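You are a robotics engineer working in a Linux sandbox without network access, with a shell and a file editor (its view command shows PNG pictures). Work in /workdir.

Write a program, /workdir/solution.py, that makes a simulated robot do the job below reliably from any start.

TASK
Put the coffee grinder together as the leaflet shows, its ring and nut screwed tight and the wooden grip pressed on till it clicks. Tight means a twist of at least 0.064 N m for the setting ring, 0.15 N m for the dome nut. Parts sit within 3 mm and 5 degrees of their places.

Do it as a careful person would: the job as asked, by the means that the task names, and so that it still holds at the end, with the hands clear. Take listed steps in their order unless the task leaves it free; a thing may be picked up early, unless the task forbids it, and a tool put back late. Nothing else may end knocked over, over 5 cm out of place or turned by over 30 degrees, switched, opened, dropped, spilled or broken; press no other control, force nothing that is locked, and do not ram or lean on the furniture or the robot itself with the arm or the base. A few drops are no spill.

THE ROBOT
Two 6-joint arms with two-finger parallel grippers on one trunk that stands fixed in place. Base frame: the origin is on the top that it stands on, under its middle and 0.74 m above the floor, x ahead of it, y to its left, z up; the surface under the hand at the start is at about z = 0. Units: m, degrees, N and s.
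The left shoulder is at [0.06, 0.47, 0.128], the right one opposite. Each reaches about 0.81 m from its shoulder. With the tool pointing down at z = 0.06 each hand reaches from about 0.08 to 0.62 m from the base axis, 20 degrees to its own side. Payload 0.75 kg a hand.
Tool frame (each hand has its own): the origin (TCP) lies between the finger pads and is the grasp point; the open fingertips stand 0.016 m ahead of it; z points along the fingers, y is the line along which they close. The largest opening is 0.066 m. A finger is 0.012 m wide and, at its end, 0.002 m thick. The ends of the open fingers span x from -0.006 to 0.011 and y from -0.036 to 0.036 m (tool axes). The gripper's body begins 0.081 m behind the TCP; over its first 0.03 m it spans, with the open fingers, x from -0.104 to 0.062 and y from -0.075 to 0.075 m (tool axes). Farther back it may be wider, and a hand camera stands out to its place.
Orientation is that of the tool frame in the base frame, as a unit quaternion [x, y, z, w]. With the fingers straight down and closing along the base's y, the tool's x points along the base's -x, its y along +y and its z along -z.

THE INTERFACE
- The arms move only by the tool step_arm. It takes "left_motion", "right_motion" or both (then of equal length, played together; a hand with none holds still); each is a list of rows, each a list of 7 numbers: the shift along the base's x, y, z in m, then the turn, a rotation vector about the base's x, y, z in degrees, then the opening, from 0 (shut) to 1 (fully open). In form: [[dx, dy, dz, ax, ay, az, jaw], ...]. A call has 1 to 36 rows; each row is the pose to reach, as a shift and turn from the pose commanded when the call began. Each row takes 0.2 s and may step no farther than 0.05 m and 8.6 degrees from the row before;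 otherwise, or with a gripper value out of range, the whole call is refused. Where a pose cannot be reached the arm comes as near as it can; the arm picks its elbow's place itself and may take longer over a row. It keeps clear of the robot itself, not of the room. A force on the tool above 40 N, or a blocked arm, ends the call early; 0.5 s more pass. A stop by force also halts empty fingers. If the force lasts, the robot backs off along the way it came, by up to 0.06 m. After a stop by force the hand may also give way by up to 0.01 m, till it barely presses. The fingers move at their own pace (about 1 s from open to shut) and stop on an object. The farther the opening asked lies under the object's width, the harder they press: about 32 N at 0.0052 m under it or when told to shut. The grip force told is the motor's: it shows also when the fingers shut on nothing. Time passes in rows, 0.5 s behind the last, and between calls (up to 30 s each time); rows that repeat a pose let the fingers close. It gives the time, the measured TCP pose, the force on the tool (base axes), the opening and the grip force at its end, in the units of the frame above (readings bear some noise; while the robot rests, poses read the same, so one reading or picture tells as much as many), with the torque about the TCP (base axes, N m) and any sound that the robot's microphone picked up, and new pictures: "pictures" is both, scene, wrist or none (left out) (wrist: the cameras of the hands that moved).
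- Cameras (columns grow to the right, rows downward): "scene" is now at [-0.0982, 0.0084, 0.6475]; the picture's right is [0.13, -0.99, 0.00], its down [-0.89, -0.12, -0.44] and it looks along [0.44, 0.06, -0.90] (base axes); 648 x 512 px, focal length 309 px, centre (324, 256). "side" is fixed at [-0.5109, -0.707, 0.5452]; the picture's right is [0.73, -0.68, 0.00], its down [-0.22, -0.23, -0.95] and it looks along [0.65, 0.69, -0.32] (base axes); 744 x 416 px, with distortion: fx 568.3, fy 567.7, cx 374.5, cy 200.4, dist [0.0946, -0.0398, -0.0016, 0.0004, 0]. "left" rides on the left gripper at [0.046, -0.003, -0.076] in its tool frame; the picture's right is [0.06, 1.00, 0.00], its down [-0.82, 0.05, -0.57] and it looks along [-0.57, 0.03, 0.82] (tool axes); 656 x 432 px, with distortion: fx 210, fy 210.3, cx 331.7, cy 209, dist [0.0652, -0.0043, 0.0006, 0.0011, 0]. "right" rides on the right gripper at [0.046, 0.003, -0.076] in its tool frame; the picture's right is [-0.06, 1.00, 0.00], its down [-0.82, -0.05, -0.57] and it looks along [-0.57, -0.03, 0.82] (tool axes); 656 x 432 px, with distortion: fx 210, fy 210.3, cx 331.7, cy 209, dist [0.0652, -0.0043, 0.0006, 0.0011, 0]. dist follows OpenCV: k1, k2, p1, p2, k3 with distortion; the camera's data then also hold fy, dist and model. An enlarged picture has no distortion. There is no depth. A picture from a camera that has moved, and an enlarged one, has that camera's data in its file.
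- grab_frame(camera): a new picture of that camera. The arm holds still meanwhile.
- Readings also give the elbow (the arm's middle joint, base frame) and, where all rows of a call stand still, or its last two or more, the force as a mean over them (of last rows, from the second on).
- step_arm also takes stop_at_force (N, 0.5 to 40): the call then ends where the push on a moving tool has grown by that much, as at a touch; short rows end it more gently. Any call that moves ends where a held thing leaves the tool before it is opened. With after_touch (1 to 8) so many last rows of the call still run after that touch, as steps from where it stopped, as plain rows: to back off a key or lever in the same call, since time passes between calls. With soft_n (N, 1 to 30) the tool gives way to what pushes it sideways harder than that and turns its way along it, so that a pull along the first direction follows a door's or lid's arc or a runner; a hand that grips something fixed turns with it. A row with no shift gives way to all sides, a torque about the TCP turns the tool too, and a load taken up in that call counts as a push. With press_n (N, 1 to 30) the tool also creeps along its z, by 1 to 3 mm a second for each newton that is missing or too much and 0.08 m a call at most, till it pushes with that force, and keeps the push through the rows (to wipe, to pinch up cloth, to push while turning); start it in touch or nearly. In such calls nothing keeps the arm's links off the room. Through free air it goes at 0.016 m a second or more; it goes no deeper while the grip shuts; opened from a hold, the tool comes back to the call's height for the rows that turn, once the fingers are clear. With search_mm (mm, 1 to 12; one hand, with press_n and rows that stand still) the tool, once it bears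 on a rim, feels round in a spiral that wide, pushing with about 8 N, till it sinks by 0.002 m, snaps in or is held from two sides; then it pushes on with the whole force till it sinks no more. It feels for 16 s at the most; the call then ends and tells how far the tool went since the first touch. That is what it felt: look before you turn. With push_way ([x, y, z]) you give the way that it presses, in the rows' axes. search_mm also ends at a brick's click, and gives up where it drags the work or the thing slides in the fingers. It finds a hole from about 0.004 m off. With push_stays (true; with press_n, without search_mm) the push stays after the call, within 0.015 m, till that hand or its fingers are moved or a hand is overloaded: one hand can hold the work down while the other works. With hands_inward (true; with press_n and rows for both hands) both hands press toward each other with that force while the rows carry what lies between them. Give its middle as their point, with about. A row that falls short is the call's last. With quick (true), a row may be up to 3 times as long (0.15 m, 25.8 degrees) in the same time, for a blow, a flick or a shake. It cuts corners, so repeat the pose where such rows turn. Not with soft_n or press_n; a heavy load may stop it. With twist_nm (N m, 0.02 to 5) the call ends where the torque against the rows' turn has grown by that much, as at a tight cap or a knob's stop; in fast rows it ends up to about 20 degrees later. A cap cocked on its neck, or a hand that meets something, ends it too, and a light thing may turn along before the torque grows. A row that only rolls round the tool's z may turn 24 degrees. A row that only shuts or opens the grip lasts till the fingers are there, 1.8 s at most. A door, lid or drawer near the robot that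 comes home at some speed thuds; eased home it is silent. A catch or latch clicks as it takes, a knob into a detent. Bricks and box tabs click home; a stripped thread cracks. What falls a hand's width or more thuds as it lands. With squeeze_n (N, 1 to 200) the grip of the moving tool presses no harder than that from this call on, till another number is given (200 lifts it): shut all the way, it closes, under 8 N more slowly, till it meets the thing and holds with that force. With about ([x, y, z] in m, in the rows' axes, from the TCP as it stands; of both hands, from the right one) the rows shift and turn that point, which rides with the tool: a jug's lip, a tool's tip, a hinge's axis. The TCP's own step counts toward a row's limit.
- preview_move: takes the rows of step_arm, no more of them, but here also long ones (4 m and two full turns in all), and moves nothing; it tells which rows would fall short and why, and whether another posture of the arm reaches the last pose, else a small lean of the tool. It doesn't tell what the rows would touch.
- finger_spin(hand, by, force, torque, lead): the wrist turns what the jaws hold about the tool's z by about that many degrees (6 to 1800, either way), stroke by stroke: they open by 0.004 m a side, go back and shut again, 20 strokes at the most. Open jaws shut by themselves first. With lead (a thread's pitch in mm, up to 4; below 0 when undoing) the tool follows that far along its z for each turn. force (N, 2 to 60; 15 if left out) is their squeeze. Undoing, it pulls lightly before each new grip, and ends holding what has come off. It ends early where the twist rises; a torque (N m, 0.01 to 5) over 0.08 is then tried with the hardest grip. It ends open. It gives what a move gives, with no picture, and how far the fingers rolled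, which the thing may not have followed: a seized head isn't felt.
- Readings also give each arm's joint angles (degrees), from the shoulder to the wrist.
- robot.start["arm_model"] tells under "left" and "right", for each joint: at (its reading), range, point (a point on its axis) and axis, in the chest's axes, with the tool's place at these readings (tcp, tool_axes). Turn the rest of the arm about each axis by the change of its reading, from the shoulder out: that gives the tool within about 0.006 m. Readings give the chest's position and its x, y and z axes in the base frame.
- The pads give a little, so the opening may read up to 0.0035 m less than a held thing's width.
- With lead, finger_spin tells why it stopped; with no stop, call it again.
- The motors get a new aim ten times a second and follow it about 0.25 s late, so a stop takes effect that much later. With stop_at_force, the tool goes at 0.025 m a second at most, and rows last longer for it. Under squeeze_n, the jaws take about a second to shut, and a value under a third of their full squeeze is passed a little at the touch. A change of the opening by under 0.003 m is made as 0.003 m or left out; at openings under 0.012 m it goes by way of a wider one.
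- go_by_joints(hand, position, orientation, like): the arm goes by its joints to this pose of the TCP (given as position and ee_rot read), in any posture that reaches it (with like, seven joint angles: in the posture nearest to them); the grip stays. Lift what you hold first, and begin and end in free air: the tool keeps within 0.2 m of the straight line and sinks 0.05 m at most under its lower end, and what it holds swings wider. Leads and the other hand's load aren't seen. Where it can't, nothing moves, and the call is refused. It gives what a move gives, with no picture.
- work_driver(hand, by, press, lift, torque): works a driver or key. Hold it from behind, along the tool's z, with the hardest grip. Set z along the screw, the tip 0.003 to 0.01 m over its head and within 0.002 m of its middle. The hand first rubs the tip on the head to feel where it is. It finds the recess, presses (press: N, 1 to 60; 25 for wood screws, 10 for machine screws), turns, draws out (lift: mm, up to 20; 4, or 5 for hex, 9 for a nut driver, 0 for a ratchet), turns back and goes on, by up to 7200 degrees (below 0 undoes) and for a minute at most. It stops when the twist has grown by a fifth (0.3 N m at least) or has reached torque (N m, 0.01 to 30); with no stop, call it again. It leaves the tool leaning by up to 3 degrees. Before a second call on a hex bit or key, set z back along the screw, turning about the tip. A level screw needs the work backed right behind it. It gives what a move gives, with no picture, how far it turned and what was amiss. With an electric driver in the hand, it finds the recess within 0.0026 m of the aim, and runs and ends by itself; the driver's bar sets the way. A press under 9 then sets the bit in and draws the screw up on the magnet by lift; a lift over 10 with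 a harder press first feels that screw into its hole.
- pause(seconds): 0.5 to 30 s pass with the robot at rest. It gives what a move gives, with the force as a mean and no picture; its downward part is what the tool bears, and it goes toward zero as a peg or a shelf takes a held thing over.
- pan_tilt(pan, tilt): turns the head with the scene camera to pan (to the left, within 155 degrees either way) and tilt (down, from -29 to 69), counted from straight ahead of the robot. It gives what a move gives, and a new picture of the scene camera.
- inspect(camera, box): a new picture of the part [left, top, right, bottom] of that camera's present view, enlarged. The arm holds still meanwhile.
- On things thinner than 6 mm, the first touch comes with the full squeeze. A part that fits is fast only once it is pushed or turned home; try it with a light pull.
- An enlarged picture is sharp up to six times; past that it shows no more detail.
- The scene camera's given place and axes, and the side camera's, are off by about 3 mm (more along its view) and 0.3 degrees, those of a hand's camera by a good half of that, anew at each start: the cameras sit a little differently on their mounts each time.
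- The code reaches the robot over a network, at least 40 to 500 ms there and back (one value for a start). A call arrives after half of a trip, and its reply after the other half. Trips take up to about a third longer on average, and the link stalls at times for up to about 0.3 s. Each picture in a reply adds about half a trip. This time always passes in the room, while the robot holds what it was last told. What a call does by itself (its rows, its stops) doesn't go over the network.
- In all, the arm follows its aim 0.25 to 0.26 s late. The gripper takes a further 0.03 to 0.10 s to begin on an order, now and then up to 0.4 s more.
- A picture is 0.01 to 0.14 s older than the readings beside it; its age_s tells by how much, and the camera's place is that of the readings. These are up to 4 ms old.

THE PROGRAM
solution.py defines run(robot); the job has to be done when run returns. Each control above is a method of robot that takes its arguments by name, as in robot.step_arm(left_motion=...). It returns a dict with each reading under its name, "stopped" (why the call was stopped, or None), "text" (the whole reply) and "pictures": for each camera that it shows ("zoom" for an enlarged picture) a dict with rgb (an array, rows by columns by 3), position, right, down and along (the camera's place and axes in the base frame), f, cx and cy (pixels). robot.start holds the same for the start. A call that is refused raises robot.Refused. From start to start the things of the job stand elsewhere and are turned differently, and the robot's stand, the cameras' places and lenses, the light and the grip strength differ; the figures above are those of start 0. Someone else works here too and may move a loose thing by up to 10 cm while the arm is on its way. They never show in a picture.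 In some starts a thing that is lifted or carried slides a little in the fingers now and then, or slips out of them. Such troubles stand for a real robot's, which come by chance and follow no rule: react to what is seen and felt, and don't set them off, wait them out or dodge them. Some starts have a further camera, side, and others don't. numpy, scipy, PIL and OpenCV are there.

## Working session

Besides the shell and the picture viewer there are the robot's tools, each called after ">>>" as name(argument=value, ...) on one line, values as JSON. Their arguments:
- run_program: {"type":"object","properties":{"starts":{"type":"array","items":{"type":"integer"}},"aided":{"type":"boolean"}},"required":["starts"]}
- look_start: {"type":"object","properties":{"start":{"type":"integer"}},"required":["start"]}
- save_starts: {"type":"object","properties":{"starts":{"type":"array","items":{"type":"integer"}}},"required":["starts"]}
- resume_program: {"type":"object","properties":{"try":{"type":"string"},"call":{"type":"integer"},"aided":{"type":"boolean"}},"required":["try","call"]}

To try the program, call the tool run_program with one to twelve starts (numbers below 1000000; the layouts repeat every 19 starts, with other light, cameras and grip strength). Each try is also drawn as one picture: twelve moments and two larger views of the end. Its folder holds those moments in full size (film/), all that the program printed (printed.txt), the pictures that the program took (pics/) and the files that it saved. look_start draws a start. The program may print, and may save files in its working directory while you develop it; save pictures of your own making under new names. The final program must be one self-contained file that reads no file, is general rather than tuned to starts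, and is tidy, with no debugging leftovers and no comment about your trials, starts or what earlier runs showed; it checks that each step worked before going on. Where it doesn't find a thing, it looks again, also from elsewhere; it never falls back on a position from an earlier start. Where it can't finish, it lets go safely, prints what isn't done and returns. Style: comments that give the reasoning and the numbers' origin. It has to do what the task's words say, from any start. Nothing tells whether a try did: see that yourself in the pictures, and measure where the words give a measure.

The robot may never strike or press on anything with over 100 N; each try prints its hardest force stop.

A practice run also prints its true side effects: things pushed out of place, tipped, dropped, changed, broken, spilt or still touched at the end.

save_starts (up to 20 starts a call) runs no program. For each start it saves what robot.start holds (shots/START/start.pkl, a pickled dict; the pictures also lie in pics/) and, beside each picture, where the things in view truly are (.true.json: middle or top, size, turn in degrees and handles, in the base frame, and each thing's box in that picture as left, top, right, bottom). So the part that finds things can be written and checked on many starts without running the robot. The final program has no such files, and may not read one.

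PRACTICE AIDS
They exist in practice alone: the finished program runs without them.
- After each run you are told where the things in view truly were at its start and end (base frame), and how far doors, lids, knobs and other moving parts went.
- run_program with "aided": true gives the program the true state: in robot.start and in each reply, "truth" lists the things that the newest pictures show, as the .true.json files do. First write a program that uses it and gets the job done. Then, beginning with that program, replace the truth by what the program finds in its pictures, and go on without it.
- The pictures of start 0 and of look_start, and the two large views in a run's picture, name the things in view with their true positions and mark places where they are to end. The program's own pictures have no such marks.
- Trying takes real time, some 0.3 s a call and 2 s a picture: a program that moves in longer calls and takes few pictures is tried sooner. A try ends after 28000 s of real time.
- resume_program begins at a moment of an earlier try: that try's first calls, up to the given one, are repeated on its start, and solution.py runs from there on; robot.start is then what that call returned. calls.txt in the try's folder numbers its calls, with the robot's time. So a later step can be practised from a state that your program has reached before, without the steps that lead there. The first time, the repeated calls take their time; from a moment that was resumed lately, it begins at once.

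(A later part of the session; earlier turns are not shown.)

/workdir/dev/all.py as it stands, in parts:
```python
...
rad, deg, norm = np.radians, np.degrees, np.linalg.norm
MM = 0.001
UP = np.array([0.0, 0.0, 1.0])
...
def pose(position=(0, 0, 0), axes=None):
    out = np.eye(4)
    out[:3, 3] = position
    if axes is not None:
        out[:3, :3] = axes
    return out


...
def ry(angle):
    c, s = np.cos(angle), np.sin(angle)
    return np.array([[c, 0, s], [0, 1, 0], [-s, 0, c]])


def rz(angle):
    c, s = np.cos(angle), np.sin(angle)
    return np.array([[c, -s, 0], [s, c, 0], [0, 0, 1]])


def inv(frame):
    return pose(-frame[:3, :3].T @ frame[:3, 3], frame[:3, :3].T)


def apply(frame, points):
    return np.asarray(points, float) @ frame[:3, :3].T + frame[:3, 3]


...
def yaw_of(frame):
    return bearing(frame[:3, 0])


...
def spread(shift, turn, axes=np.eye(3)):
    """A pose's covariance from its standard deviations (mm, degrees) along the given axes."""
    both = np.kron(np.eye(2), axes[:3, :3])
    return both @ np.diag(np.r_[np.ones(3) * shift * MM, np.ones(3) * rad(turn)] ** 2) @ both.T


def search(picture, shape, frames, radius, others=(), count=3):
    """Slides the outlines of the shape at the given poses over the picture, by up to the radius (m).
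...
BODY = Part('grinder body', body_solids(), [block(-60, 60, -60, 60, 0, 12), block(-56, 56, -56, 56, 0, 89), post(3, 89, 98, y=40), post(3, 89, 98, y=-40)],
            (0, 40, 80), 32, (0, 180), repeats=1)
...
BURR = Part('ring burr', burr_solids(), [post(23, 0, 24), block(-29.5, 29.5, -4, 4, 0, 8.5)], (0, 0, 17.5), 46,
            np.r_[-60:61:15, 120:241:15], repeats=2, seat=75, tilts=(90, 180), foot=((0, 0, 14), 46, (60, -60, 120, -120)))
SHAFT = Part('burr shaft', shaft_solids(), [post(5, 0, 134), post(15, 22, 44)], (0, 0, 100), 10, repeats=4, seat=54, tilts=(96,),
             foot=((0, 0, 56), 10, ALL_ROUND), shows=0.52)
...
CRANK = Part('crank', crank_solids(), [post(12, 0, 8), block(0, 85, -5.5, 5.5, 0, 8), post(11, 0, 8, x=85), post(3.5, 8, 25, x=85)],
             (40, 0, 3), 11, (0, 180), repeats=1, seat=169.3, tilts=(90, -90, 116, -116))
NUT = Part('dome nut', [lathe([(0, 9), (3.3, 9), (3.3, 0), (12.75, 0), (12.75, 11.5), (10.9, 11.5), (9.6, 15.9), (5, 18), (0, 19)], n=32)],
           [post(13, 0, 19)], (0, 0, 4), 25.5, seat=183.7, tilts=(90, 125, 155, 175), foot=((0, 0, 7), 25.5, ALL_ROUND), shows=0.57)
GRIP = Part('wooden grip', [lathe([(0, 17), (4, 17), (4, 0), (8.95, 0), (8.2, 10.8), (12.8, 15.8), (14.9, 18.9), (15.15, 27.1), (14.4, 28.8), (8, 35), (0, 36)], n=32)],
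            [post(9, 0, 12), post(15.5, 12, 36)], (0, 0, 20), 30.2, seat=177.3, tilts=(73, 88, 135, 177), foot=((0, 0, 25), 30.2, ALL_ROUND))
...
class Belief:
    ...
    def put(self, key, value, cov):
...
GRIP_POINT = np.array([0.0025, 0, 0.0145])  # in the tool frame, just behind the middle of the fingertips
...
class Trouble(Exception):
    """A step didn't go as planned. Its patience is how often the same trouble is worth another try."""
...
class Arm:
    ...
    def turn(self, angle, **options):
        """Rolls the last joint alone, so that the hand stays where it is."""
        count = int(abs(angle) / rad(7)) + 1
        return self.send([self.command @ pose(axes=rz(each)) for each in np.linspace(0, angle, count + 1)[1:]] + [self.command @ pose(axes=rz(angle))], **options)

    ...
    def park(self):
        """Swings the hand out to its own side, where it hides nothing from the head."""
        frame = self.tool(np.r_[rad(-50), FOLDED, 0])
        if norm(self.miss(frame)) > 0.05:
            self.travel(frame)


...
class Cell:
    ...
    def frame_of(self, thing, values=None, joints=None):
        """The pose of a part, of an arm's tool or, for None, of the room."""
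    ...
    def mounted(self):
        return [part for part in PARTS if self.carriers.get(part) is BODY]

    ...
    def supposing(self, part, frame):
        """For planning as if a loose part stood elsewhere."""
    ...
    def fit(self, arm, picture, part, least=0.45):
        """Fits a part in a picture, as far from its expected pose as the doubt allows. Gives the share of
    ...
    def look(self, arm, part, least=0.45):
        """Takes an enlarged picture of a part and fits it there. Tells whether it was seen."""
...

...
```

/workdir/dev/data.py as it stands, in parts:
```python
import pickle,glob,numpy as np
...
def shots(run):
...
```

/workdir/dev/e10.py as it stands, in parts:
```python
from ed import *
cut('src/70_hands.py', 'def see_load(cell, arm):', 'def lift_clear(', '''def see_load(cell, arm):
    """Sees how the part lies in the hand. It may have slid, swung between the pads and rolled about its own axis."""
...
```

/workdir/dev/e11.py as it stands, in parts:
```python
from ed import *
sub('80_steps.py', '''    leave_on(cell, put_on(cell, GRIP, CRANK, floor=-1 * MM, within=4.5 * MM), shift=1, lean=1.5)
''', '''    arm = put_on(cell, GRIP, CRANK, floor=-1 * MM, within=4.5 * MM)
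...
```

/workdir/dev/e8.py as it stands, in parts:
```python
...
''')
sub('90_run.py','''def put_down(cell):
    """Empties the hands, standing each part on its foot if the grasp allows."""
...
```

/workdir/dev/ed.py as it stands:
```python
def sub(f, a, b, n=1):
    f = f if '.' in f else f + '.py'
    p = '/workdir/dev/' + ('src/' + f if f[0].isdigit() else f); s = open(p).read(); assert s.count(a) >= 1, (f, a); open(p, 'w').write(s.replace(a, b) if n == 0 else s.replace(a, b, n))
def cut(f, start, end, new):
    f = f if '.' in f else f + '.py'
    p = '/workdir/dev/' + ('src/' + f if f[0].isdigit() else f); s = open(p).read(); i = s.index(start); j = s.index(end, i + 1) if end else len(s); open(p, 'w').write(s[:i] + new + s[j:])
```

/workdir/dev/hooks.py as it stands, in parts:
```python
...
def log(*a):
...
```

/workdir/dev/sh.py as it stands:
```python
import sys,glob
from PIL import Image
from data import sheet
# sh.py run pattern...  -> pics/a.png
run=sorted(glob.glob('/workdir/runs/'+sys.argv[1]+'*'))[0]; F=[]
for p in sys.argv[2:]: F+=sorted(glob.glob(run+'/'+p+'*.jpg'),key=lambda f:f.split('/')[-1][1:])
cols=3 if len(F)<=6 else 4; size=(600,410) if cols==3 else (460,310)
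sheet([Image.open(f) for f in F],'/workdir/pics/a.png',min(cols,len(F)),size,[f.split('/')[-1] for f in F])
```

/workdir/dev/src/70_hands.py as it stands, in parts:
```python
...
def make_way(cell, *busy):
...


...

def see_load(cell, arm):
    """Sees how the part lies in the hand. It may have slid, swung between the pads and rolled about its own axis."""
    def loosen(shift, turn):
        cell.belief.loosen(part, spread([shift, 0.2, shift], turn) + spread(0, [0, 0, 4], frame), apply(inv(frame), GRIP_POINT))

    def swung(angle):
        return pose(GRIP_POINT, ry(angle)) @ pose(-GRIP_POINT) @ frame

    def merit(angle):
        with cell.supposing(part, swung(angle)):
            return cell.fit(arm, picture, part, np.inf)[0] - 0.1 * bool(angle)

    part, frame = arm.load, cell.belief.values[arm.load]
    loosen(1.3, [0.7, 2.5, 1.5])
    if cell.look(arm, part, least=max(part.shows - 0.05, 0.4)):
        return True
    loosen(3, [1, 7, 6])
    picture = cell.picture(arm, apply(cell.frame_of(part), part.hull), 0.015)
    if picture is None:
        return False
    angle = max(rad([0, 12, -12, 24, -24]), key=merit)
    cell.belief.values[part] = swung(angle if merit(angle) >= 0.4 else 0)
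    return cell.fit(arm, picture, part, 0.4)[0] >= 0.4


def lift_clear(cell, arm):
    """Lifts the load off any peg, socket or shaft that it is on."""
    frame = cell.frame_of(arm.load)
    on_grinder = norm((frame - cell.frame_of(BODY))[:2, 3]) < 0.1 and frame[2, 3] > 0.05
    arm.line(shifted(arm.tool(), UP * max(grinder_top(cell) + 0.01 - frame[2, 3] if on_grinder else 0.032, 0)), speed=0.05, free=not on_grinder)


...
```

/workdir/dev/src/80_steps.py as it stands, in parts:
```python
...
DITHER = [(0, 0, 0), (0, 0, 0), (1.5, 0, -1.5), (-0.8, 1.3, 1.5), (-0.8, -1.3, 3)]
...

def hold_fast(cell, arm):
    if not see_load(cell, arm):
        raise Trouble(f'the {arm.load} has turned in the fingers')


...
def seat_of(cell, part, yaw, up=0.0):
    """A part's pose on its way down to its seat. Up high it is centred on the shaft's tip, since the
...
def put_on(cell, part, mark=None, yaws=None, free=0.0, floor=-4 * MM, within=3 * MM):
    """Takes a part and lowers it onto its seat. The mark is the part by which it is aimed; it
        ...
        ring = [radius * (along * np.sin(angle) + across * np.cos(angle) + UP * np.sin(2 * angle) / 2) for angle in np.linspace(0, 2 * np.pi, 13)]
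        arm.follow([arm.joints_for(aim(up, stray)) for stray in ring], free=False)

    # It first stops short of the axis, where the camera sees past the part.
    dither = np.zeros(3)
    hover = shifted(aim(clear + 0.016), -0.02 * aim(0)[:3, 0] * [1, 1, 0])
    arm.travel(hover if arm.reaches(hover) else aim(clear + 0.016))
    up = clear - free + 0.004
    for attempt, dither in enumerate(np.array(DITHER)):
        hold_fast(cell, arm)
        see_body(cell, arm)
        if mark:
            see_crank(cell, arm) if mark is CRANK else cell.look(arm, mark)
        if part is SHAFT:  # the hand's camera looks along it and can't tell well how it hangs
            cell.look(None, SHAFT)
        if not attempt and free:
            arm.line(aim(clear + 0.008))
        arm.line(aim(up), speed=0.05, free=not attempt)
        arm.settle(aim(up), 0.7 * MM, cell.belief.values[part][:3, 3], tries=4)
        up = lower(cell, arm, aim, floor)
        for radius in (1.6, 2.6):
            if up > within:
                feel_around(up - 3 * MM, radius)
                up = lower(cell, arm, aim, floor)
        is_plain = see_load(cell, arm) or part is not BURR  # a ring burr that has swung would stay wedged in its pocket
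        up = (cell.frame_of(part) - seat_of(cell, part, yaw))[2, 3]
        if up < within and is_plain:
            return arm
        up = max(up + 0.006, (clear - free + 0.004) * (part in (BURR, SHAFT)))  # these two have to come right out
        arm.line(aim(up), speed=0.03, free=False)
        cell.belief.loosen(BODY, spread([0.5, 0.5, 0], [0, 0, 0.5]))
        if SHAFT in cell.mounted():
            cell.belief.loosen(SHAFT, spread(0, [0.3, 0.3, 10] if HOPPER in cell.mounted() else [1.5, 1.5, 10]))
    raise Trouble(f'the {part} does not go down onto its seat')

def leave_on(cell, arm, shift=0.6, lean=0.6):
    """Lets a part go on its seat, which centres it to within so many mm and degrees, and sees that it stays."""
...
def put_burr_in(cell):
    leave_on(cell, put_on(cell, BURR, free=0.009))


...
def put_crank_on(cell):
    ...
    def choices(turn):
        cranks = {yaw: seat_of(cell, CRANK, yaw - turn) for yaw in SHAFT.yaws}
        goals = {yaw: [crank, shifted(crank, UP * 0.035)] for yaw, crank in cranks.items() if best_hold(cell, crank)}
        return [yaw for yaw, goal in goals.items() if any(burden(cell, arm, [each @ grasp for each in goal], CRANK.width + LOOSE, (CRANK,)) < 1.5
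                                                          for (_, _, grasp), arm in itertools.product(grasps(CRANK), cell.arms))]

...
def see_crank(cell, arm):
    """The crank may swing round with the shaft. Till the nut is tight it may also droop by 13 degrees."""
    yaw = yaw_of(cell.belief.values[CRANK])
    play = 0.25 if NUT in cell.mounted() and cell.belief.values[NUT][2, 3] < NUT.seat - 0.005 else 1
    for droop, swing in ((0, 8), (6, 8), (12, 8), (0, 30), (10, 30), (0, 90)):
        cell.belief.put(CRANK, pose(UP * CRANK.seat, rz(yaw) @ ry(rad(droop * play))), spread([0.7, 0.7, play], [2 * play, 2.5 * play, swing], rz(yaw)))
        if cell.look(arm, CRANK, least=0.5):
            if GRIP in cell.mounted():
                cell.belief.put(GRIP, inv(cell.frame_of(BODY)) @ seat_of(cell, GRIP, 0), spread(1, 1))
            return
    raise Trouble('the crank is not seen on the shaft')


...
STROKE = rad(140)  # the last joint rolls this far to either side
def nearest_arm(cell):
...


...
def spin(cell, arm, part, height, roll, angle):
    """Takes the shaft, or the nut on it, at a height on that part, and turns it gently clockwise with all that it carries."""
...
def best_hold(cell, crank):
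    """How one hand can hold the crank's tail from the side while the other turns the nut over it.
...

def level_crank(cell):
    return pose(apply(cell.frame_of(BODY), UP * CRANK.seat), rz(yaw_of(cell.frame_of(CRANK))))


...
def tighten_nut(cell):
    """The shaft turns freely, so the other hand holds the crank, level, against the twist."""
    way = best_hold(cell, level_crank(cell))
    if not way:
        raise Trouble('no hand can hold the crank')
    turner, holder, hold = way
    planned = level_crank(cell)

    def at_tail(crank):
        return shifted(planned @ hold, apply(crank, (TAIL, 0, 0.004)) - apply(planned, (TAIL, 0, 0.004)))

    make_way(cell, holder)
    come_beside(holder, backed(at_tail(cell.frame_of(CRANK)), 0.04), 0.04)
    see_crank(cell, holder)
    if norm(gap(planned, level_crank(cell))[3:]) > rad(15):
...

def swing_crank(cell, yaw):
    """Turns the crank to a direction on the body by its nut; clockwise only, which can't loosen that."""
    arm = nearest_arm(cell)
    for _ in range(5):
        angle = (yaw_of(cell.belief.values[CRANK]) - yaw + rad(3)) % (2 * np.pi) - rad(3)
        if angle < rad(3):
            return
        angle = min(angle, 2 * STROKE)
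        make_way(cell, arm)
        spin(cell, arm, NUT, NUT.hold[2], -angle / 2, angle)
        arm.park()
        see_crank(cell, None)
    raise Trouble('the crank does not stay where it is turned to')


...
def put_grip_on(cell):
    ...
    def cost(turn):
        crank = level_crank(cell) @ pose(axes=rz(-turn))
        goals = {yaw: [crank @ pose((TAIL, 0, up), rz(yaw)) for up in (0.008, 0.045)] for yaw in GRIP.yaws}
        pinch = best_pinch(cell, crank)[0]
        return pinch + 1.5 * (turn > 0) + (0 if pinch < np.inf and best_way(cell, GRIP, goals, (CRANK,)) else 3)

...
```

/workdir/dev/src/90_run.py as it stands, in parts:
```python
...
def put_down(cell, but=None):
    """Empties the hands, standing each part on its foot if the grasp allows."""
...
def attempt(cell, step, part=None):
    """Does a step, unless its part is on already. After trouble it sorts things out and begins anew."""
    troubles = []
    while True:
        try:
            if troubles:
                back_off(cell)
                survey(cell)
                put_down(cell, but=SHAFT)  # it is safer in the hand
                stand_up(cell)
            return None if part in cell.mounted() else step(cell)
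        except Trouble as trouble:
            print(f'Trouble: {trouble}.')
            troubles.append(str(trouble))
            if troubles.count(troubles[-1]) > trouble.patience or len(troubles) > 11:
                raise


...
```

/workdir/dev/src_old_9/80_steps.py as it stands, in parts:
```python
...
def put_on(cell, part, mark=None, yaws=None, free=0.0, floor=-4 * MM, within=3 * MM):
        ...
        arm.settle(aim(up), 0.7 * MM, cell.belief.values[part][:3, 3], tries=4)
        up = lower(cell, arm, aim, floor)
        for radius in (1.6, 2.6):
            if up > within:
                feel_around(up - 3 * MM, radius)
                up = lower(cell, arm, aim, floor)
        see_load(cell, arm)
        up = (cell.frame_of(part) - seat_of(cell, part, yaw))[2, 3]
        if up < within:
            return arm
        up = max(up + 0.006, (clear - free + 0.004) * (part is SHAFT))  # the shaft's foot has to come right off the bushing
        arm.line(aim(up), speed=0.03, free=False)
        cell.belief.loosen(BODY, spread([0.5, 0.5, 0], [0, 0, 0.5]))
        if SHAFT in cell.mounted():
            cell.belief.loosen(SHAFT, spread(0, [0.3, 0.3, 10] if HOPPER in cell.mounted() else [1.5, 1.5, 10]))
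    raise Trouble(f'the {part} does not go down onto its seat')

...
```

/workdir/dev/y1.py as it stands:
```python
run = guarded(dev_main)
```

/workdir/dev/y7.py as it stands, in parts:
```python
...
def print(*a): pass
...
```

```bash
cd /workdir/dev; f=../runs/036_start183/log.txt; awk '/===== crank on/{f=1} f' $f | grep "crank\|TROUBLE\|=====\|lowered\|>>\|grip" | grep -v "move" | cut -c1-150 | head -100 | awk 'NR>22'
```

```text
[598|1200]   fit scene crank 0.89 chi 1 sd 4.3 d [ 4.2 -0.6  0.3] [-0.   2.5  3.9] f0598_3_s_crank.jpg
[599|1200]   fit scene crank 0.90 chi 0 sd 4.2 d [ 0.3  0.6 -0.4] [-0.   1.3  2. ] f0599_4_s_crank.jpg
[599|1200]   fit scene crank 0.90 chi 1 sd 4.2 d [-2.1 -3.7  2.2] [ 0.  -1.9 -3.1] f0599_5_s_crank.jpg
[599|1200]   fit scene crank 0.90 chi 3 sd 4.2 d [-4.5 -5.6  3.4] [-0.  -3.1 -5. ] f0599_6_s_crank.jpg
[600|1200]   fit scene crank 0.90 chi 0 sd 4.2 d [ 1.7  0.  -0.1] [-0.   1.3  2. ] f0600_7_s_crank.jpg
[600|1200]   fit scene crank 0.90 chi 1 sd 4.2 d [-2.  -3.1  1.9] [-0.  -1.9 -3.1] f0600_8_s_crank.jpg
[600|1200]   fit scene crank 0.90 chi 2 sd 4.2 d [-5.9 -2.7  1.6] [-0.  -3.1 -5. ] f0600_9_s_crank.jpg
[601|1200]   fit scene crank 0.90 chi 0 sd 4.2 d [ 1.4 -0.  -0. ] [-0.   1.3  2. ] f0601_0_s_crank.jpg
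[601|1200]   fit scene crank 0.62 chi 1 sd 4.3 d [-2.2  0.9 -0.5] [0.  1.  1.7] f0601_1_s_crank.jpg
[601|1200]   fit scene crank 0.90 chi 1 sd 4.2 d [-1.1 -3.2  1.9] [-0.  -1.9 -3.1] f0601_2_s_crank.jpg
[601|1200]   fit scene crank 0.90 chi 1 sd 4.3 d [ 4.2 -0.6  0.3] [-0.   2.5  3.9] f0601_3_s_crank.jpg
[602|1200]   fit scene crank 0.70 chi 4 sd 4.4 d [ 3.3 -0.1  0.2] [ 4.8 -0.8  0.1] f0602_4_s_crank.jpg
[602|1200]   fit scene crank 0.69 chi 3 sd 4.4 d [ 1.2 -0.4 -0.4] [4.6 0.4 0. ] f0602_5_s_crank.jpg
[602|1200]   fit scene crank 0.62 chi 5 sd 4.4 d [4.9 0.4 1.6] [ 3.6 -3.3  0.3] f0602_6_s_crank.jpg
[605|1200]    place [203. -12.  12.] {crank}
[608|1236]   fit right crank 0.91 chi 0 sd 3.5 d [ 0.1 -0.7 -1.9] [-0.1 -2.1  1. ] f0608_7_r_crank.jpg
[608|1236]   fit right crank 0.63 chi 0 sd 3.6 d [-0.5  1.   2.3] [-0.1 -3.2  1.5] f0608_8_r_crank.jpg
[608|1236]   fit right crank 0.64 chi 0 sd 3.6 d [ 0.7 -0.8 -1.5] [ 0.1  2.2 -1.1] f0608_9_r_crank.jpg
[608|1236]   fit right crank 0.92 chi 1 sd 3.6 d [-1.   1.2  2. ] [ 0.1  3.4 -1.6] f0608_0_r_crank.jpg
[608|1236]   fit right crank 0.91 chi 2 sd 3.6 d [-2.8  2.7  4.9] [ 0.2  5.4 -2.5] f0608_1_r_crank.jpg
[608|1236]   fit right crank 0.64 chi 1 sd 3.6 d [-0.  -0.6 -1.2] [ 0.2  4.1 -1.9] f0608_2_r_crank.jpg
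[608|1236]   fit right crank 0.91 chi 3 sd 6.0 d [-3.3  2.1 -3.7] [ 2.6 -6.6 -9.3] f0608_3_r_crank.jpg
[608|1236]   fit right crank 0.91 chi 3 sd 5.8 d [  1.3 -13.2   4.3] [-2.4  3.1 11.7] f0608_4_r_crank.jpg
[608|1236]   fit right crank 0.62 chi 3 sd 6.4 d [3.  3.9 1.4] [-1.  -2.4 10.6] f0608_5_r_crank.jpg
[608|1236]   fit right crank 0.63 chi 4 sd 6.1 d [ -2.6 -11.9   8.2] [  3.9 -10.4  -9.7] f0608_6_r_crank.jpg
[610|1244]   fit right crank 0.80 chi 0 sd 4.2 d [-0.2  0.3  0.4] [-0.  -0.2  0.1] f0610_7_r_crank.jpg
[610|1244]    again crank tilt 0 0.92 -> 0.86 False
[611|1244]    again crank tilt 116 0.55 -> 0.38 False
[611|1244]    accept crank 0.86 87 tilt 0
[612|1244]   fit right crank 0.83 chi 0 sd 4.2 d [-0.4  0.3  0.5] [-0.1 -0.2  0.1] f0612_8_r_crank.jpg
[612|1244] crank: believed [242.4 -24.    0.2] yaw 163.1 lean 0.1 | true(612) [242.1 -24.2   0. ] yaw 163.0 tilt 0 top 0.025
[619|1270] -- put_on crank burr shaft
[619|1270] -- close_on left hand crank
[622|1280]   fit left crank 0.84 chi 0 sd 3.8 d [-0.3 -0.3 -0.1] [ 0.   0.1 -0.1] f0622_1_l_crank.jpg
[624|1283]   fit left crank 0.73 chi 0 sd 0.3 d [0.1 0.2 0. ] [ 0.  0. -0.] f0624_2_l_crank.jpg
[627|1289] crank: believed [242.6 -24.1   0.2] yaw 163.2 lean 0.1 | true(627) [242.1 -24.2   0. ] yaw 163.0 tilt 0 top 0.025
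[629|1292]   fit left crank 0.82 chi 0 sd 3.0 d [-0.1  0.  -0.1] [0.1 0.  0. ] f0629_3_l_crank.jpg
[632|1300]   fit left crank 0.81 chi 0 sd 2.2 d [ 0.   0.1 -0.2] [ 0.2 -0.1 -0.1] f0632_4_l_crank.jpg
[641|1315]    lowered to 0.2
[642|1315]   fit left crank 0.79 chi 1 sd 2.2 d [ 0.   0.7 -1.1] [ 2. -0.  0.] f0642_7_l_crank.jpg
[642|1315] crank: believed [214.8 128.5 170.5] yaw -53.4 lean 1.9 | true(642) [213.8 127.5 168. ] yaw -53.0 tilt 2 top 0.195
[644|1320] -- see_crank left hand
[645|1320]   fit left crank 0.45 chi 3 sd 0.7 d [-0.   1.1  0.5] [-0.2  3.7 -5.4] f0645_8_l_crank.jpg
[646|1320]   fit left crank 0.49 chi 2 sd 0.7 d [0.5 0.7 0.2] [-0.9  5.  -5.7] f0646_9_l_crank.jpg
[647|1320]   fit left crank 0.55 chi 2 sd 0.7 d [ 0.1  0.3 -0.4] [-0.6  5.7 -6.6] f0647_0_l_crank.jpg
[647|1320] crank: believed [215.4 128.8 169.4] yaw -44.6 lean 11.5 | true(647) [215.9 126.1 149. ] yaw -44.0 tilt 13 top 0.199
[647|1320] crank: believed [215.4 128.8 169.4] yaw -44.6 lean 11.5 | true(647) [215.9 126.1 149. ] yaw -44.0 tilt 13 top 0.199
[647|1320] ===== dome nut on
[664|1358]    lowered to 1.1
[668|1363] ===== dome nut tight
[672|1384] -- see_crank right hand
[673|1384]   fit right crank 0.38 chi 2 sd 1.1 d [ 1.1 -0.5 -0.7] [ 0.3  0.1 -0.2] f0673_9_r_crank.jpg
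[674|1384]   fit right crank 0.41 chi 4 sd 1.1 d [ 0.9 -0.9 -1.4] [ 1.6  0.3 -1. ] f0674_0_r_crank.jpg
[675|1384]   fit right crank 0.49 chi 5 sd 1.1 d [ 1.  -1.2 -1.9] [ 0.9  0.1 -0.9] f0675_1_r_crank.jpg
[676|1384]   fit right crank 0.35 chi 2 sd 1.1 d [ 1.  -0.3 -0.5] [-0.3  0.1 -0.3] f0676_2_r_crank.jpg
[677|1384]   fit right crank 0.45 chi 1 sd 1.1 d [ 0.4  0.8 -0.3] [ 0.9  0.2 -1.6] f0677_3_r_crank.jpg
[678|1384]   fit right crank 0.41 chi 12 sd 1.1 d [ 0.9 -2.  -2. ] [ 12.2 114.1 119.4] f0678_4_r_crank.jpg
[678|1384] TROUBLE the crank is not seen on the shaft
[685|1404]   fit scene wooden grip 0.93 chi 0 sd 0.9 d [ 0.   0.  -0.1] [-0.  -0.1 -0.2] f0685_7_s_grip.jpg
[685|1404] -- see_crank
[686|1404]   fit scene crank 0.51 chi 13 sd 0.8 d [-1.3 -0.6 -0. ] [-3.1 -4.9  5. ] f0686_8_s_crank.jpg
[686|1404] crank: believed [215.5 129.9 169.3] yaw -46.2 lean 7.5 | true(686) [215.4 126.6 150. ] yaw -43.0 tilt 13 top 0.199
[690|1424] -- see_crank right hand
[691|1424]   fit right crank 0.37 chi 2 sd 1.1 d [ 1.2 -0.1 -0.4] [ 0.  -0.6 -1.1] f0691_9_r_crank.jpg
[692|1424]   fit right crank 0.45 chi 5 sd 1.1 d [0.3 0.8 0.3] [ 4.7 -1.4 -2.8] f0692_0_r_crank.jpg
[693|1424]   fit right crank 0.50 chi 5 sd 1.1 d [ 1.1 -1.3 -1.5] [ 0.9 -1.  -2.2] f0693_1_r_crank.jpg
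[694|1424]   fit right crank 0.31 chi 11 sd 1.1 d [ 1.  -0.4 -0.5] [ -3.5 -59.6 -62.5] f0694_2_r_crank.jpg
[695|1424]   fit right crank 0.48 chi 1 sd 1.1 d [ 0.4  0.9 -0.1] [ 0.7 -1.  -2.7] f0695_3_r_crank.jpg
[696|1424]   fit right crank 0.40 chi 13 sd 1.1 d [ 0.7 -0.8 -1. ] [  -4.3 -117.9 -124.9] f0696_4_r_crank.jpg
[696|1424] TROUBLE the crank is not seen on the shaft
[703|1444]   fit scene wooden grip 0.93 chi 0 sd 0.9 d [-0.   0.  -0.1] [-0. -0.  0.] f0703_7_s_grip.jpg
[703|1444] -- see_crank
[704|1444]   fit scene crank 0.53 chi 14 sd 0.8 d [-1.5 -0.8 -0.1] [-3.6 -5.4  3.8] f0704_8_s_crank.jpg
[704|1444] crank: believed [215.6 130.1 169.5] yaw -46.6 lean 7.6 | true(704) [215.4 126.6 150. ] yaw -43.0 tilt 13 top 0.199
[706|1460] -- see_crank right hand
[707|1460]   fit right crank 0.40 chi 2 sd 1.1 d [ 1.3 -0.  -0.3] [-0.3 -0.3 -1.5] f0707_9_r_crank.jpg
[708|1460]   fit right crank 0.36 chi 4 sd 1.1 d [ 1.1 -0.9 -1.2] [ 1.5 -1.7 -1.6] f0708_0_r_crank.jpg
[709|1460]   fit right crank 0.43 chi 5 sd 1.1 d [ 1.  -1.3 -1.7] [ 0.6 -1.5 -1.9] f0709_1_r_crank.jpg
```

```bash
cd /workdir/dev; f=../runs/036_start183/log.txt; awk '/===== wooden grip on/{f=1} f' $f | grep -v "fit scene" | cut -c1-150 | sed -n 17,50p; python3 sh.py 036_start183 f0647 f0675 f0693 f0686
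```

```text
[837|1796]   fit left wooden grip 0.91 chi 0 sd 1.2 d [ 0.1 -0.  -0.1] [-0.2  0.4 -0.4] f0837_8_l_grip.jpg
[838|1796]   fit left grinder body 0.96 chi 4 sd 0.3 d [ 0.2 -0.1 -0. ] [-0.2 -0.1 -0. ] f0838_9_l_body.jpg
[838|1796] -- see_crank left hand
[839|1796]   fit left crank 0.72 chi 3 sd 0.7 d [ 0.5 -1.  -0.3] [ 0.  -0.6  1.7] f0839_0_l_crank.jpg
[839|1796] crank: believed [216.2 129.1 169. ] yaw -45.2 lean 0.1 | true(839) [214.4 128.6 170. ] yaw -45.0 tilt 0 top 0.195
[840|1800]   move l n=2 at [272.3  67.1 220.3] miss [-0.5  0.1  0.1] [-0.1  0.1 -0.1] F [0.5, -0.3, -0.6] w 29.3
[840|1800] -- lower left hand
[841|1802]   move l n=1 at [273.2  66.6 215.4] miss [ 0.4 -0.4  0. ] [-0.  -0.1 -0.2] F [0.4, -1.4, 0.7] w 29.3
[842|1804]   move l n=1 at [272.8  66.8 215.2] miss [-0.1 -0.   4.8] [-0.8 -0.3 -0.1] F [-0.6, 2.3, 0.5] w 29.3
[843|1806]   move l n=2 at [273.2  65.6 212.1] miss [ 0.2 -1.1  6.6] [-1.1 -0.7 -0.3] F [0.5, -4.2, 8.8] w 29.3
[843|1806]    lowered to 14.7
[844|1810]   move l n=13 at [273.1  66.2 212.5] miss [-0.6  0.8  3.4] [-0.6 -0.2 -0.1] F [0.6, -1.7, 1.7] w 29.3
[844|1810] -- lower left hand
[845|1812]   move l n=1 at [272.6  66.1 210.4] miss [-0.3 -0.8  2.9] [-0.5 -0.3 -0.1] F [0.6, -1.9, 4.1] w 29.3
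[846|1814]   move l n=2 at [271.3  66.1 204.2] miss [-1.5 -0.9  1.7] [-0.2  0.   0. ] F [0.1, -3.3, 5.0] w 29.3
[847|1815]   move l n=2 at [271.8  66.6 199.3] miss [-1.  -0.3  1.8] [-0.2  0.   0.1] F [1.6, -4.4, 4.8] w 29.3
[848|1817]   move l n=1 at [271.4  66.8 195.5] miss [-1.4 -0.2 -0.9] [ 0.   0.1 -0.1] F [-1.1, 0.5, -1.7] w 29.3
[848|1817]    lowered to -1.9
[849|1817]   fit left wooden grip 0.39 chi 2 sd 1.2 d [ 0.  -1.4  0.7] [-0.3  0.   0.3] f0849_1_l_grip.jpg
[850|1817]   fit left wooden grip 0.37 chi 0 sd 3.0 d [ 0.1 -2.   0.5] [ 1.5  0.3 -0.4] f0850_2_l_grip.jpg
[850|1817]   fit left wooden grip 0.38 chi 0 sd 3.1 d [ 0.1 -1.9 -0.4] [ 0.3 -0.5  1. ] f0850_3_l_grip.jpg
[850|1817]   fit left wooden grip 0.35 chi 0 sd 3.0 d [-0.  -0.1  1.7] [-1.4 -0.2  0.4] f0850_4_l_grip.jpg
[850|1817]   fit left wooden grip 0.31 chi 11 sd 3.1 d [  0.4 -10.   -2.3] [-1.4 -0.9  0.8] f0850_5_l_grip.jpg
[850|1817]   fit left wooden grip 0.34 chi 0 sd 3.0 d [0.  1.  1.4] [-1.3  0.1  0.1] f0850_6_l_grip.jpg
[850|1817]   fit left wooden grip 0.37 chi 0 sd 3.0 d [ 0.1 -2.   0.5] [ 1.5  0.3 -0.4] f0850_7_l_grip.jpg
[850|1817]   fit left wooden grip 0.37 chi 0 sd 3.0 d [ 0.1 -2.   0.5] [ 1.5  0.3 -0.4] f0850_8_l_grip.jpg
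[850|1817] wooden grip: believed [271.   66.8 175.1] yaw 14.9 lean 0.1 | true(850) [274.  69. 172.] yaw 8.0 tilt 62 top 0.222
[851|1817]   fit left crank 0.21 chi 0 sd 0.3 d [0. 0. 0.] [-0.  -0.6  1.6] f0851_9_l_crank.jpg
[852|1821]   >> step_arm None heard: thud
[853|1823]   move l n=2 at [271.5  66.7 224. ] miss [-0.2 -0.2  1. ] [-0.2  0.   0.2] F [-0.1, -3.7, 2.6] w 39.0
[854|1823]   fit left wooden grip 0.06 chi 2 sd 1.0 d [-0.6  0.9  0.3] [0.9 0.5 0.2] f0854_0_l_grip.jpg
[855|1823] -- back_off
[857|1834]   move l n=30 at [231.1 682.5 297.5] miss [-1.4 -0.9  1.3] [ 0.2 -0.1 -0.1] F [0.0, 0.8, -0.7] w 39.0
[857|1834] -- survey
```

View /workdir/pics/a.png

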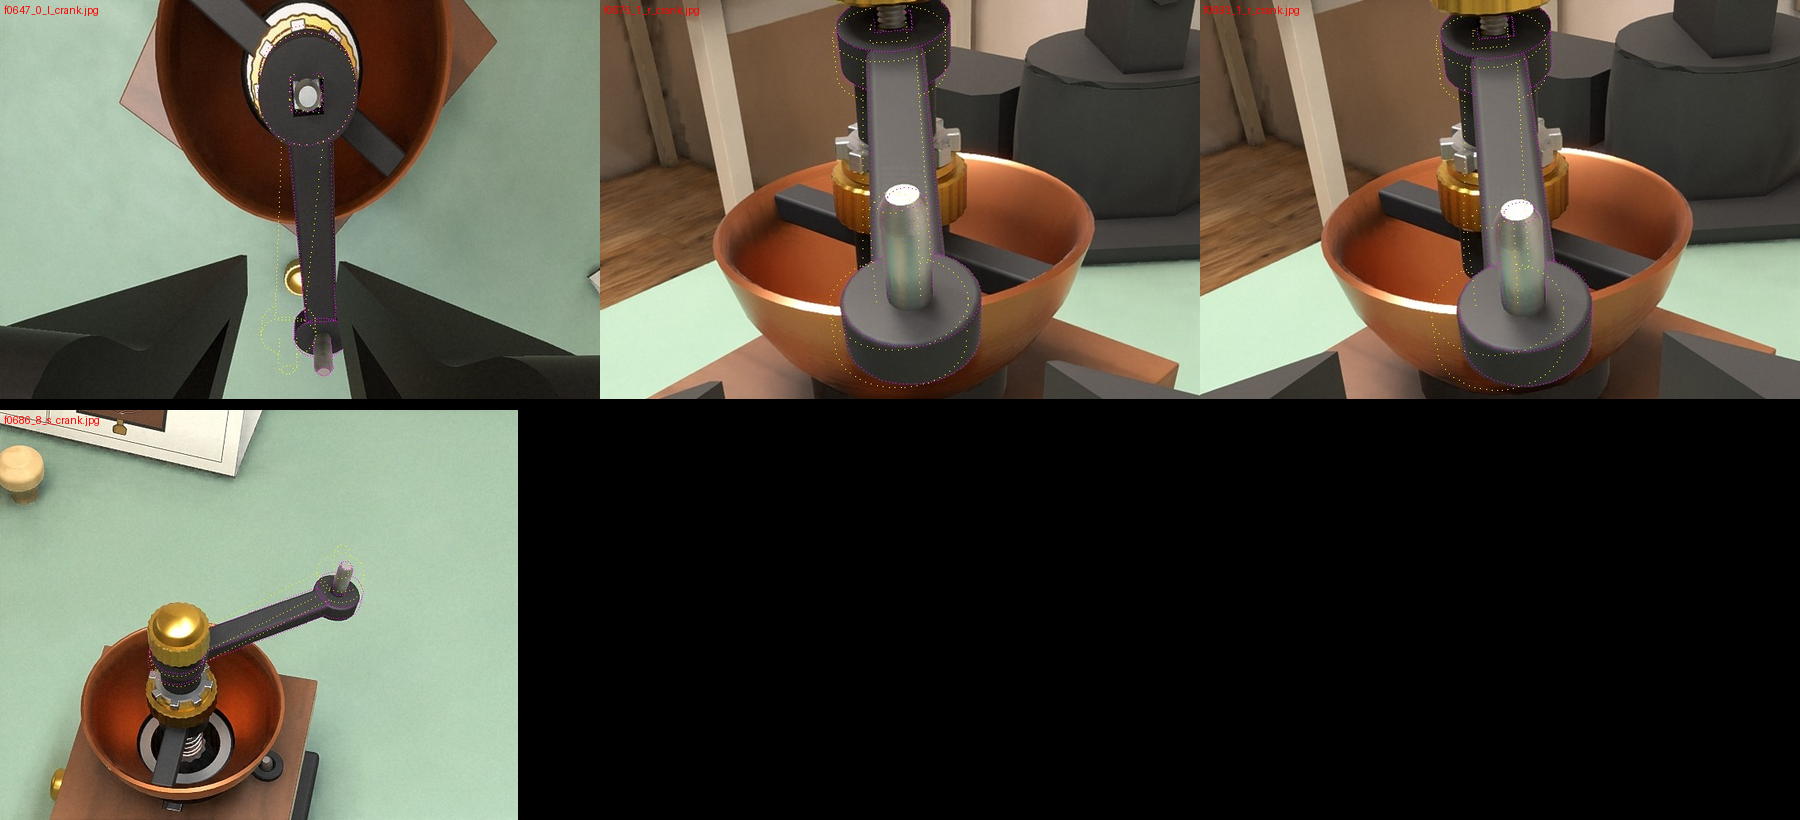

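```bash
cd /workdir/dev; python3 - <<'E'
import glob,re,collections
for f in sorted(glob.glob('/workdir/runs/03[1-6]_start*/log.txt')):
    L=open(f).read().split('\n')
    for i,l in enumerate(L):
        if 'lowered to' in l and float(l.split()[-1])<4.5:
            sc=[];name=None
            for k in L[i+1:i+10]:
                m=re.search(r'fit (left|right) ([a-z ]+) (-?[\d.]+) chi',k)
                if not m or (name and m[2]!=name): break
                name=m[2]; sc.append(float(m[3]))
            if sc and sc[-1]<0.48: print(f[14:26], l[:40], name, sc, [x[x.find('| true'):] for x in L[i+1:i+12] if 'believed' in x][:1])
E
f=../runs/036_start174/log.txt; n=$(grep -n "met something" $f | head -1 | cut -d: -f1); sed -n "$((n-12)),$((n+3))p" $f | cut -c1-220; grep "spacer: believed" $f
```

```text
033_start103 [254|416]    lowered to 1.2 copper hopper [0.45] ['| true(255) [316.  51.  89.] yaw 21.0 tilt 0 top 0.149']
034_start116 [187|320]    lowered to -8.0 burr shaft [0.32, 0.35] ['| true(189) [251.  11.  73.] yaw -41.0 tilt 61 top 0.173']
035_start143 [551|946]    lowered to 2.8 crank [0.34, 0.39] ['| true(553) [215.2  89.1 166. ] yaw -57.0 tilt 6 top 0.202']
035_start165 [181|324]    lowered to 1.9 ring burr [0.2, 0.36] ['| true(183) [227. 152.  74.] yaw 101.0 tilt 24 top 0.122']
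036_start183 [848|1817]    lowered to -1.9 wooden grip [0.39, 0.37, 0.38, 0.35, 0.31, 0.34, 0.37, 0.37] ['| true(850) [274.  69. 172.] yaw 8.0 tilt 62 top 0.222']
[659|1142] star washer: believed [216.8 109.2 152.5] yaw -120.9 lean 0.3 | true(659) [221. 111. 152.] yaw -121.0 tilt 0 top 0.156
[659|1142] checkpoint 10 real 1970
[659|1142] ===== spacer on
[659|1142] -- put_on spacer burr shaft
[659|1142] -- close_on right hand spacer
[659|1142]    grasp lean 45 facing -224
[661|1152]   move r n=34 at [76.4 31.5 48.1] miss [ 0.9  0.1 -0.6] [-0.2 -0.2  0.2] F [-0.3, 0.3, -0.9] w 35.2
[662|1152]   fit right spacer 0.97 chi 1 sd 1.4 d [-0.2 -0.2 -1.2] [ 0.1  1.5 -0.3] f0662_2_r_spacer.jpg
[663|1154]   move r n=2 at [76.  30.9 25.8] miss [-0.2 -0.1 -1. ] [-0.  -0.2  0.2] F [-1.1, -1.1, -1.0] w 35.2
[664|1154]   fit right spacer 0.96 chi 1 sd 0.3 d [ 0.2 -0.  -0.2] [ 0.1  0.7 -0.1] f0664_3_r_spacer.jpg
[665|1156]   >> step_arm stopped in row 3 (right hand): the force on the tool passed its limit at 40 N (the readings are from after the stop); the commanded pose is now the measured one 
[665|1156]   move r n=2 at [74.6 30.  14.6] miss [-1.9 -0.8  3.9] [-0.2 -0.   0.3] F [0.6, 3.1, -1.7] w 35.2
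[665|1156] TROUBLE the right hand met something over the spacer
[665|1156] -- back_off
[668|1160]   move r n=4 at [94.6 12.6 42.4] miss [-0.7  0.9 -0.9] [ 0.  -0.2  0.2] F [1.0, 0.3, -0.5] w 45.1
[670|1170]   move r n=34 at [ 218.5 -676.7  304.8] miss [0.2 1.3 5.6] [-0.9 -0.5 -0.1] F [1.9, -1.7, 2.7] w 45.1
[37|16] spacer: believed [74.9 31.3 -0. ] yaw 0.4 lean 0.0 | true(37) [80. 33.  0.] yaw -161.0 tilt 0 top 0.013
[686|1191] spacer: believed [75.8 31.1 -0. ] yaw 0.9 lean 7.2 | true(686) [79. 32.  0.] yaw -156.0 tilt 8 top 0.016
[704|1219] spacer: believed [217.8 111.2 155.7] yaw -91.5 lean 0.4 | true(704) [221. 111. 156.] yaw 111.0 tilt 0 top 0.169
[707|1222] spacer: believed [217.4 109.7 156.3] yaw -91.7 lean 0.2 | true(707) [221. 111. 156.] yaw 111.0 tilt 0 top 0.169
```

```bash
cd /workdir/dev; cat > e12.py <<'E'
from ed import *
cut('70_hands.py', 'def see_load(cell, arm):', 'def lift_clear(', '''def see_load(cell, arm):
    """Sees how the part lies in the hand. It may have slid, swung between the pads and rolled about its own axis.
    Tells whether it was seen, and lies nearly enough as it did to go on."""
    def loosen(shift, turn):
        cell.belief.loosen(part, spread([shift, 0.2, shift], turn) + spread(0, [0, 0, 4], frame), apply(inv(frame), GRIP_POINT))

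    def swung(angle):
        return pose(GRIP_POINT, ry(angle)) @ pose(-GRIP_POINT) @ frame

    def merit(angle):
        with cell.supposing(part, swung(angle)):
            return cell.fit(arm, picture, part, np.inf)[0] - 0.1 * bool(angle)

    part, frame = arm.load, cell.belief.values[arm.load]
    loosen(1.3, [0.7, 2.5, 1.5])
    if cell.look(arm, part, least=max(part.shows - 0.05, 0.4)):
        return True
    loosen(3, [1, 7, 6])
    picture, least = cell.picture(arm, apply(cell.frame_of(part), part.hull), 0.02), max(part.shows - 0.15, 0.36)
    if picture is None:
        return False
    share, angle = max((merit(angle), angle) for angle in rad(np.arange(-60, 61, 12)))
    if share >= least:
        cell.belief.values[part] = swung(angle)
        cell.fit(arm, picture, part, least)
    return share >= least and abs(angle) < rad(30)


''')
sub('80_steps.py', '''        is_plain = see_load(cell, arm) or part is not BURR  # a ring burr that has swung would stay wedged in its pocket
''', '''        hold_fast(cell, arm)
''')
sub('80_steps.py', 'if up < within and is_plain:', 'if up < within:')
sub('80_steps.py', 'for attempt, dither in enumerate(np.array(DITHER)):', 'for attempt, dither in enumerate(np.array(DITHER) * (0.4 if part is BURR else 1)):')
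sub('80_steps.py', 'leave_on(cell, put_on(cell, BURR, free=0.009))', 'leave_on(cell, put_on(cell, BURR, free=0.009, within=4.5 * MM))  # the fingertips may meet the top first')
cut('80_steps.py', '    for droop, swing in ((0, 8), (6, 8)', "    raise Trouble('the crank is not seen", '''    near, far = [(0, 8), (12, 8), (6, 8)], [(0, 30), (10, 30), (0, 90)]
    for least, guesses in ((0.6, near), (0.5, near + far), (0.42, near)):  # it is dark, and so may be what lies behind it
        for droop, swing in guesses:
            droop = rad(droop * play)
            cell.belief.put(CRANK, pose(UP * (CRANK.seat + 0.009 * droop), rz(yaw) @ ry(droop)),  # it tips over the spacer's rim
                            spread([0.7, 0.7, play], [2 * play, 2.5 * play, swing], rz(yaw)))
            if cell.look(arm, CRANK, least):
                if GRIP in cell.mounted():
                    cell.belief.put(GRIP, inv(cell.frame_of(BODY)) @ seat_of(cell, GRIP, 0), spread(1, 1))
                return
    cell.belief.put(CRANK, pose(UP * CRANK.seat, rz(yaw)), spread(1, [2, 5, 30], rz(yaw)))
''')
sub('80_steps.py', 'for yaw, crank in cranks.items() if best_hold(cell, crank)}', 'for yaw, crank in cranks.items() if stays_in_reach(cell, crank)}')
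sub('80_steps.py', '''def level_crank(cell):
    return pose(apply(cell.frame_of(BODY), UP * CRANK.seat), rz(yaw_of(cell.frame_of(CRANK))))
''', '''def stays_in_reach(cell, crank):
    """Whether the crank can be held even after it has crept round a little, as it does while it is loose."""
    return all(best_hold(cell, crank @ pose(axes=rz(turn))) for turn in rad([0, 15, -15]))


def level_crank(cell, turn=0.0):
    """The crank's pose without its droop, and after a clockwise turn."""
    return pose(apply(cell.frame_of(BODY), UP * CRANK.seat), rz(yaw_of(cell.frame_of(CRANK)) - turn))


def turn_crank(cell, angle):
    """Turns the crank by its nut; clockwise only, which can't loosen that."""
    arm, angle = nearest_arm(cell), min(angle, 2 * STROKE)
    make_way(cell, arm)
    spin(cell, arm, NUT, NUT.hold[2], -angle / 2, angle)
    arm.park()
    see_crank(cell, None)
''')
sub('80_steps.py', '''    way = best_hold(cell, level_crank(cell))
    if not way:
        raise Trouble('no hand can hold the crank')
    turner, holder, hold = way
''', '''    for _ in range(4):
        if way := best_hold(cell, level_crank(cell)):
            break
        turn_crank(cell, next((turn for turn in rad(np.arange(20, 360, 10)) if stays_in_reach(cell, level_crank(cell, turn))), rad(45)))
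    else:
        raise Trouble('no hand can hold the crank')
    turner, holder, hold = way
''')
cut('80_steps.py', 'def swing_crank(cell, yaw):', "    raise Trouble('the crank does not stay where", '''def swing_crank(cell, yaw):
    """Turns the crank to a direction on the body."""
    for _ in range(5):
        angle = (yaw_of(cell.belief.values[CRANK]) - yaw + rad(3)) % (2 * np.pi) - rad(3)
        if angle < rad(3):
            return
        turn_crank(cell, angle)
''')
sub('80_steps.py', 'crank = level_crank(cell) @ pose(axes=rz(-turn))', 'crank = level_crank(cell, turn)')
sub('90_run.py', "put_down(cell, but=SHAFT)  # it is safer in the hand", "put_down(cell, but=SHAFT if len(troubles) < 3 else None)  # the shaft is safer in the hand")
E
cp -r src src_old_10; python3 e12.py; grep -n "def see_crank" -A20 src/80_steps.py
python3 - <<'E'
import glob,re,numpy as np
d=[]
for f in sorted(glob.glob('/workdir/runs/03[1-6]_start*/log.txt')):
    s=open(f).read()
    if '===== dome nut tight' not in s: continue
    a=s[s.index('===== crank on'):s.index('===== dome nut on')]; b=s[s.index('===== dome nut tight'):]
    i=a.rfind('lowered to'); m=re.search(r'crank: believed.*?true.*?yaw (-?[\d.]+) tilt (\d+)',a[i:]); n=re.search(r'crank: believed.*?true.*?yaw (-?[\d.]+) tilt (\d+)',b)
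    if m and n: d.append((round((float(n[1])-float(m[1])+180)%360-180),int(n[2])))
print(sorted(d))
E
grep -n "checkpoint\|=====" ../runs/036_start180/log.txt | tail -5; grep -n "class Trouble" -A10 src/*.py | cut -c1-150; cat build.py
```

```text
234:def see_crank(cell, arm):
235-    """The crank may swing round with the shaft. Till the nut is tight it may also droop by 13 degrees."""
236-    yaw = yaw_of(cell.belief.values[CRANK])
237-    play = 0.25 if NUT in cell.mounted() and cell.belief.values[NUT][2, 3] < NUT.seat - 0.005 else 1
238-    near, far = [(0, 8), (12, 8), (6, 8)], [(0, 30), (10, 30), (0, 90)]
239-    for least, guesses in ((0.6, near), (0.5, near + far), (0.42, near)):  # it is dark, and so may be what lies behind it
240-        for droop, swing in guesses:
241-            droop = rad(droop * play)
242-            cell.belief.put(CRANK, pose(UP * (CRANK.seat + 0.009 * droop), rz(yaw) @ ry(droop)),  # it tips over the spacer's rim
243-                            spread([0.7, 0.7, play], [2 * play, 2.5 * play, swing], rz(yaw)))
244-            if cell.look(arm, CRANK, least):
245-                if GRIP in cell.mounted():
246-                    cell.belief.put(GRIP, inv(cell.frame_of(BODY)) @ seat_of(cell, GRIP, 0), spread(1, 1))
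247-                return
248-    cell.belief.put(CRANK, pose(UP * CRANK.seat, rz(yaw)), spread(1, [2, 5, 30], rz(yaw)))
249-    raise Trouble('the crank is not seen on the shaft')
250-
251-
252-def put_nut_on(cell):
253-    leave_on(cell, put_on(cell, NUT, SHAFT), lean=1.5)
254-
[(-7, 13), (-3, 13), (-3, 13), (-3, 13), (-2, 13), (-2, 13), (-1, 13), (-1, 13), (-1, 13), (-1, 13), (-1, 13), (-1, 13), (-1, 13), (0, 13), (0, 13), (0, 13), (0, 13), (0, 13), (0, 13), (0, 13), (0, 13), (0, 13), (1, 12), (1, 12), (1, 13), (1, 13), (1, 13), (1, 13), (1, 13), (1, 13), (2, 13), (2, 13), (3, 13), (4, 13), (4, 13), (5, 13), (6, 13), (8, 13), (10, 13), (12, 13), (15, 13), (16, 12), (16, 12)]
892:[697|1357] checkpoint 12 real 2217
893:[697|1357] ===== dome nut on
990:[765|1478] checkpoint 13 real 2425
991:[765|1478] ===== dome nut tight
1032:    log('=====', name); attempt(cell, step, part)
src/50_arm.py:16:class Trouble(Exception):
src/50_arm.py-17-    """A step didn't go as planned. Its patience is how often the same trouble is worth another try."""
src/50_arm.py-18-    patience = 3
src/50_arm.py-19-
src/50_arm.py-20-
src/50_arm.py-21-class Missing(Trouble):
src/50_arm.py-22-    """A thing isn't seen from anywhere."""
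src/50_arm.py-23-    patience = 1
src/50_arm.py-24-
src/50_arm.py-25-
src/50_arm.py-26-def hand_at(point, facing, lean=0.0):
import sys,glob,base64,zlib
# build.py [experiment.py] [checkpoint.pkl]   |  build.py final
src='\n\n'.join(open(f).read().strip('\n')+'\n' for f in sorted(glob.glob('/workdir/dev/src/*.py')))
if sys.argv[1]!='final':
    src+='\n\n'+open('/workdir/dev/hooks.py').read()
    if len(sys.argv)>2: src+='\nBLOB = %r\n'%base64.b64encode(zlib.compress(open(sys.argv[2],'rb').read()))
    else: src+='\nBLOB = None\n'
    src+='\n'+open(sys.argv[1]).read()
compile(src,'solution.py','exec'); open('/workdir/solution.py','w').write(src); print(src.count('\n'),'lines')
```

```bash
cd /workdir/dev; sed -i 's/near, far = \[(0, 8), (12, 8), (6, 8)\], \[(0, 30), (10, 30), (0, 90)\]/near, far = [(0, 8), (13, 8), (6, 8)], [(0, 30), (13, 30), (6, 90)]/' src/80_steps.py; python3 build.py y1.py ../runs/036_start180/ck_13.pkl; sed -n 763,767p ../runs/036_start180/calls.txt | cut -c1-120; (python3 dry.py 0 1 2 3 4 5 6 7 8 9 > /tmp/d1.txt 2>&1 &  python3 dry.py 10 11 12 13 14 15 16 17 18 > /tmp/d2.txt 2>&1; wait); cat /tmp/d1.txt /tmp/d2.txt | sed 's/ p[lr][0-9.]*//g; s/ -//g; s/ .*spacer:[lr][-0-9]*//' | cut -c1-200
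```

```text
2806 lines
763 1475.9 s step_arm
764 1477.8 s step_arm
765 1478.1 s inspect
766 1480.2 s step_arm
767 1482.4 s step_arm
0 crank:l30 nut:l0 grip:l15 SPINnut | 549s cpu 17
1 crank:r-15 nut:l15 grip:r45 SPINnut | 603s cpu 27
2 crank:r-15 nut:r15 grip:r15 SPINnut | 570s cpu 16
3 crank:r-30 nut:r30 grip:l-15 SPINnut | 570s cpu 23
4 crank:l30 nut:l15 grip:r15 SPINnut | 582s cpu 47
5 crank:r0 nut:l0 grip:l30 SPINnut | 593s cpu 19
6 crank:r0 nut:r15 grip:r15 SPINnut | 556s cpu 18
7 crank:r-30/ nut:r45 grip:r15 SPINnut SPINnut | 557s cpu 17
8 crank:l15 ASIDE(0.10,0.16,-30) crank:r30 nut:r30 grip:l30 SPINnut | 601s cpu 18
9 crank:l15 nut:r30 grip:l15 SPINnut | 559s cpu 14
10 crank:r-30 ASIDE(0.14,-0.12,-120) crank:l45 nut:r30 grip:r15 SPINnut | 610s cpu 18
11 crank:l-30 nut:r30 grip:r15 SPINnut | 549s cpu 15
12 crank:r15 ASIDE(0.14,-0.02,-60) crank:r-30 nut:l-15 grip:l0 SPINnut | 561s cpu 18
13 crank:r30 nut:l30 grip:r30 SPINnut | 538s cpu 18
14 crank:l45 nut:l0 grip:l0 SPINnut | 539s cpu 11
15 crank:l15/ nut:l-15 grip:l0 SPINnut | 580s cpu 26
16 crank:r0 nut:r0 grip:r15 SPINnut | 545s cpu 13
17 crank:r15 nut:l0 grip:l-30 SPINnut | 679s cpu 67
18 crank:r15 nut:r30 grip:r30 SPINnut | 554s cpu 20
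```

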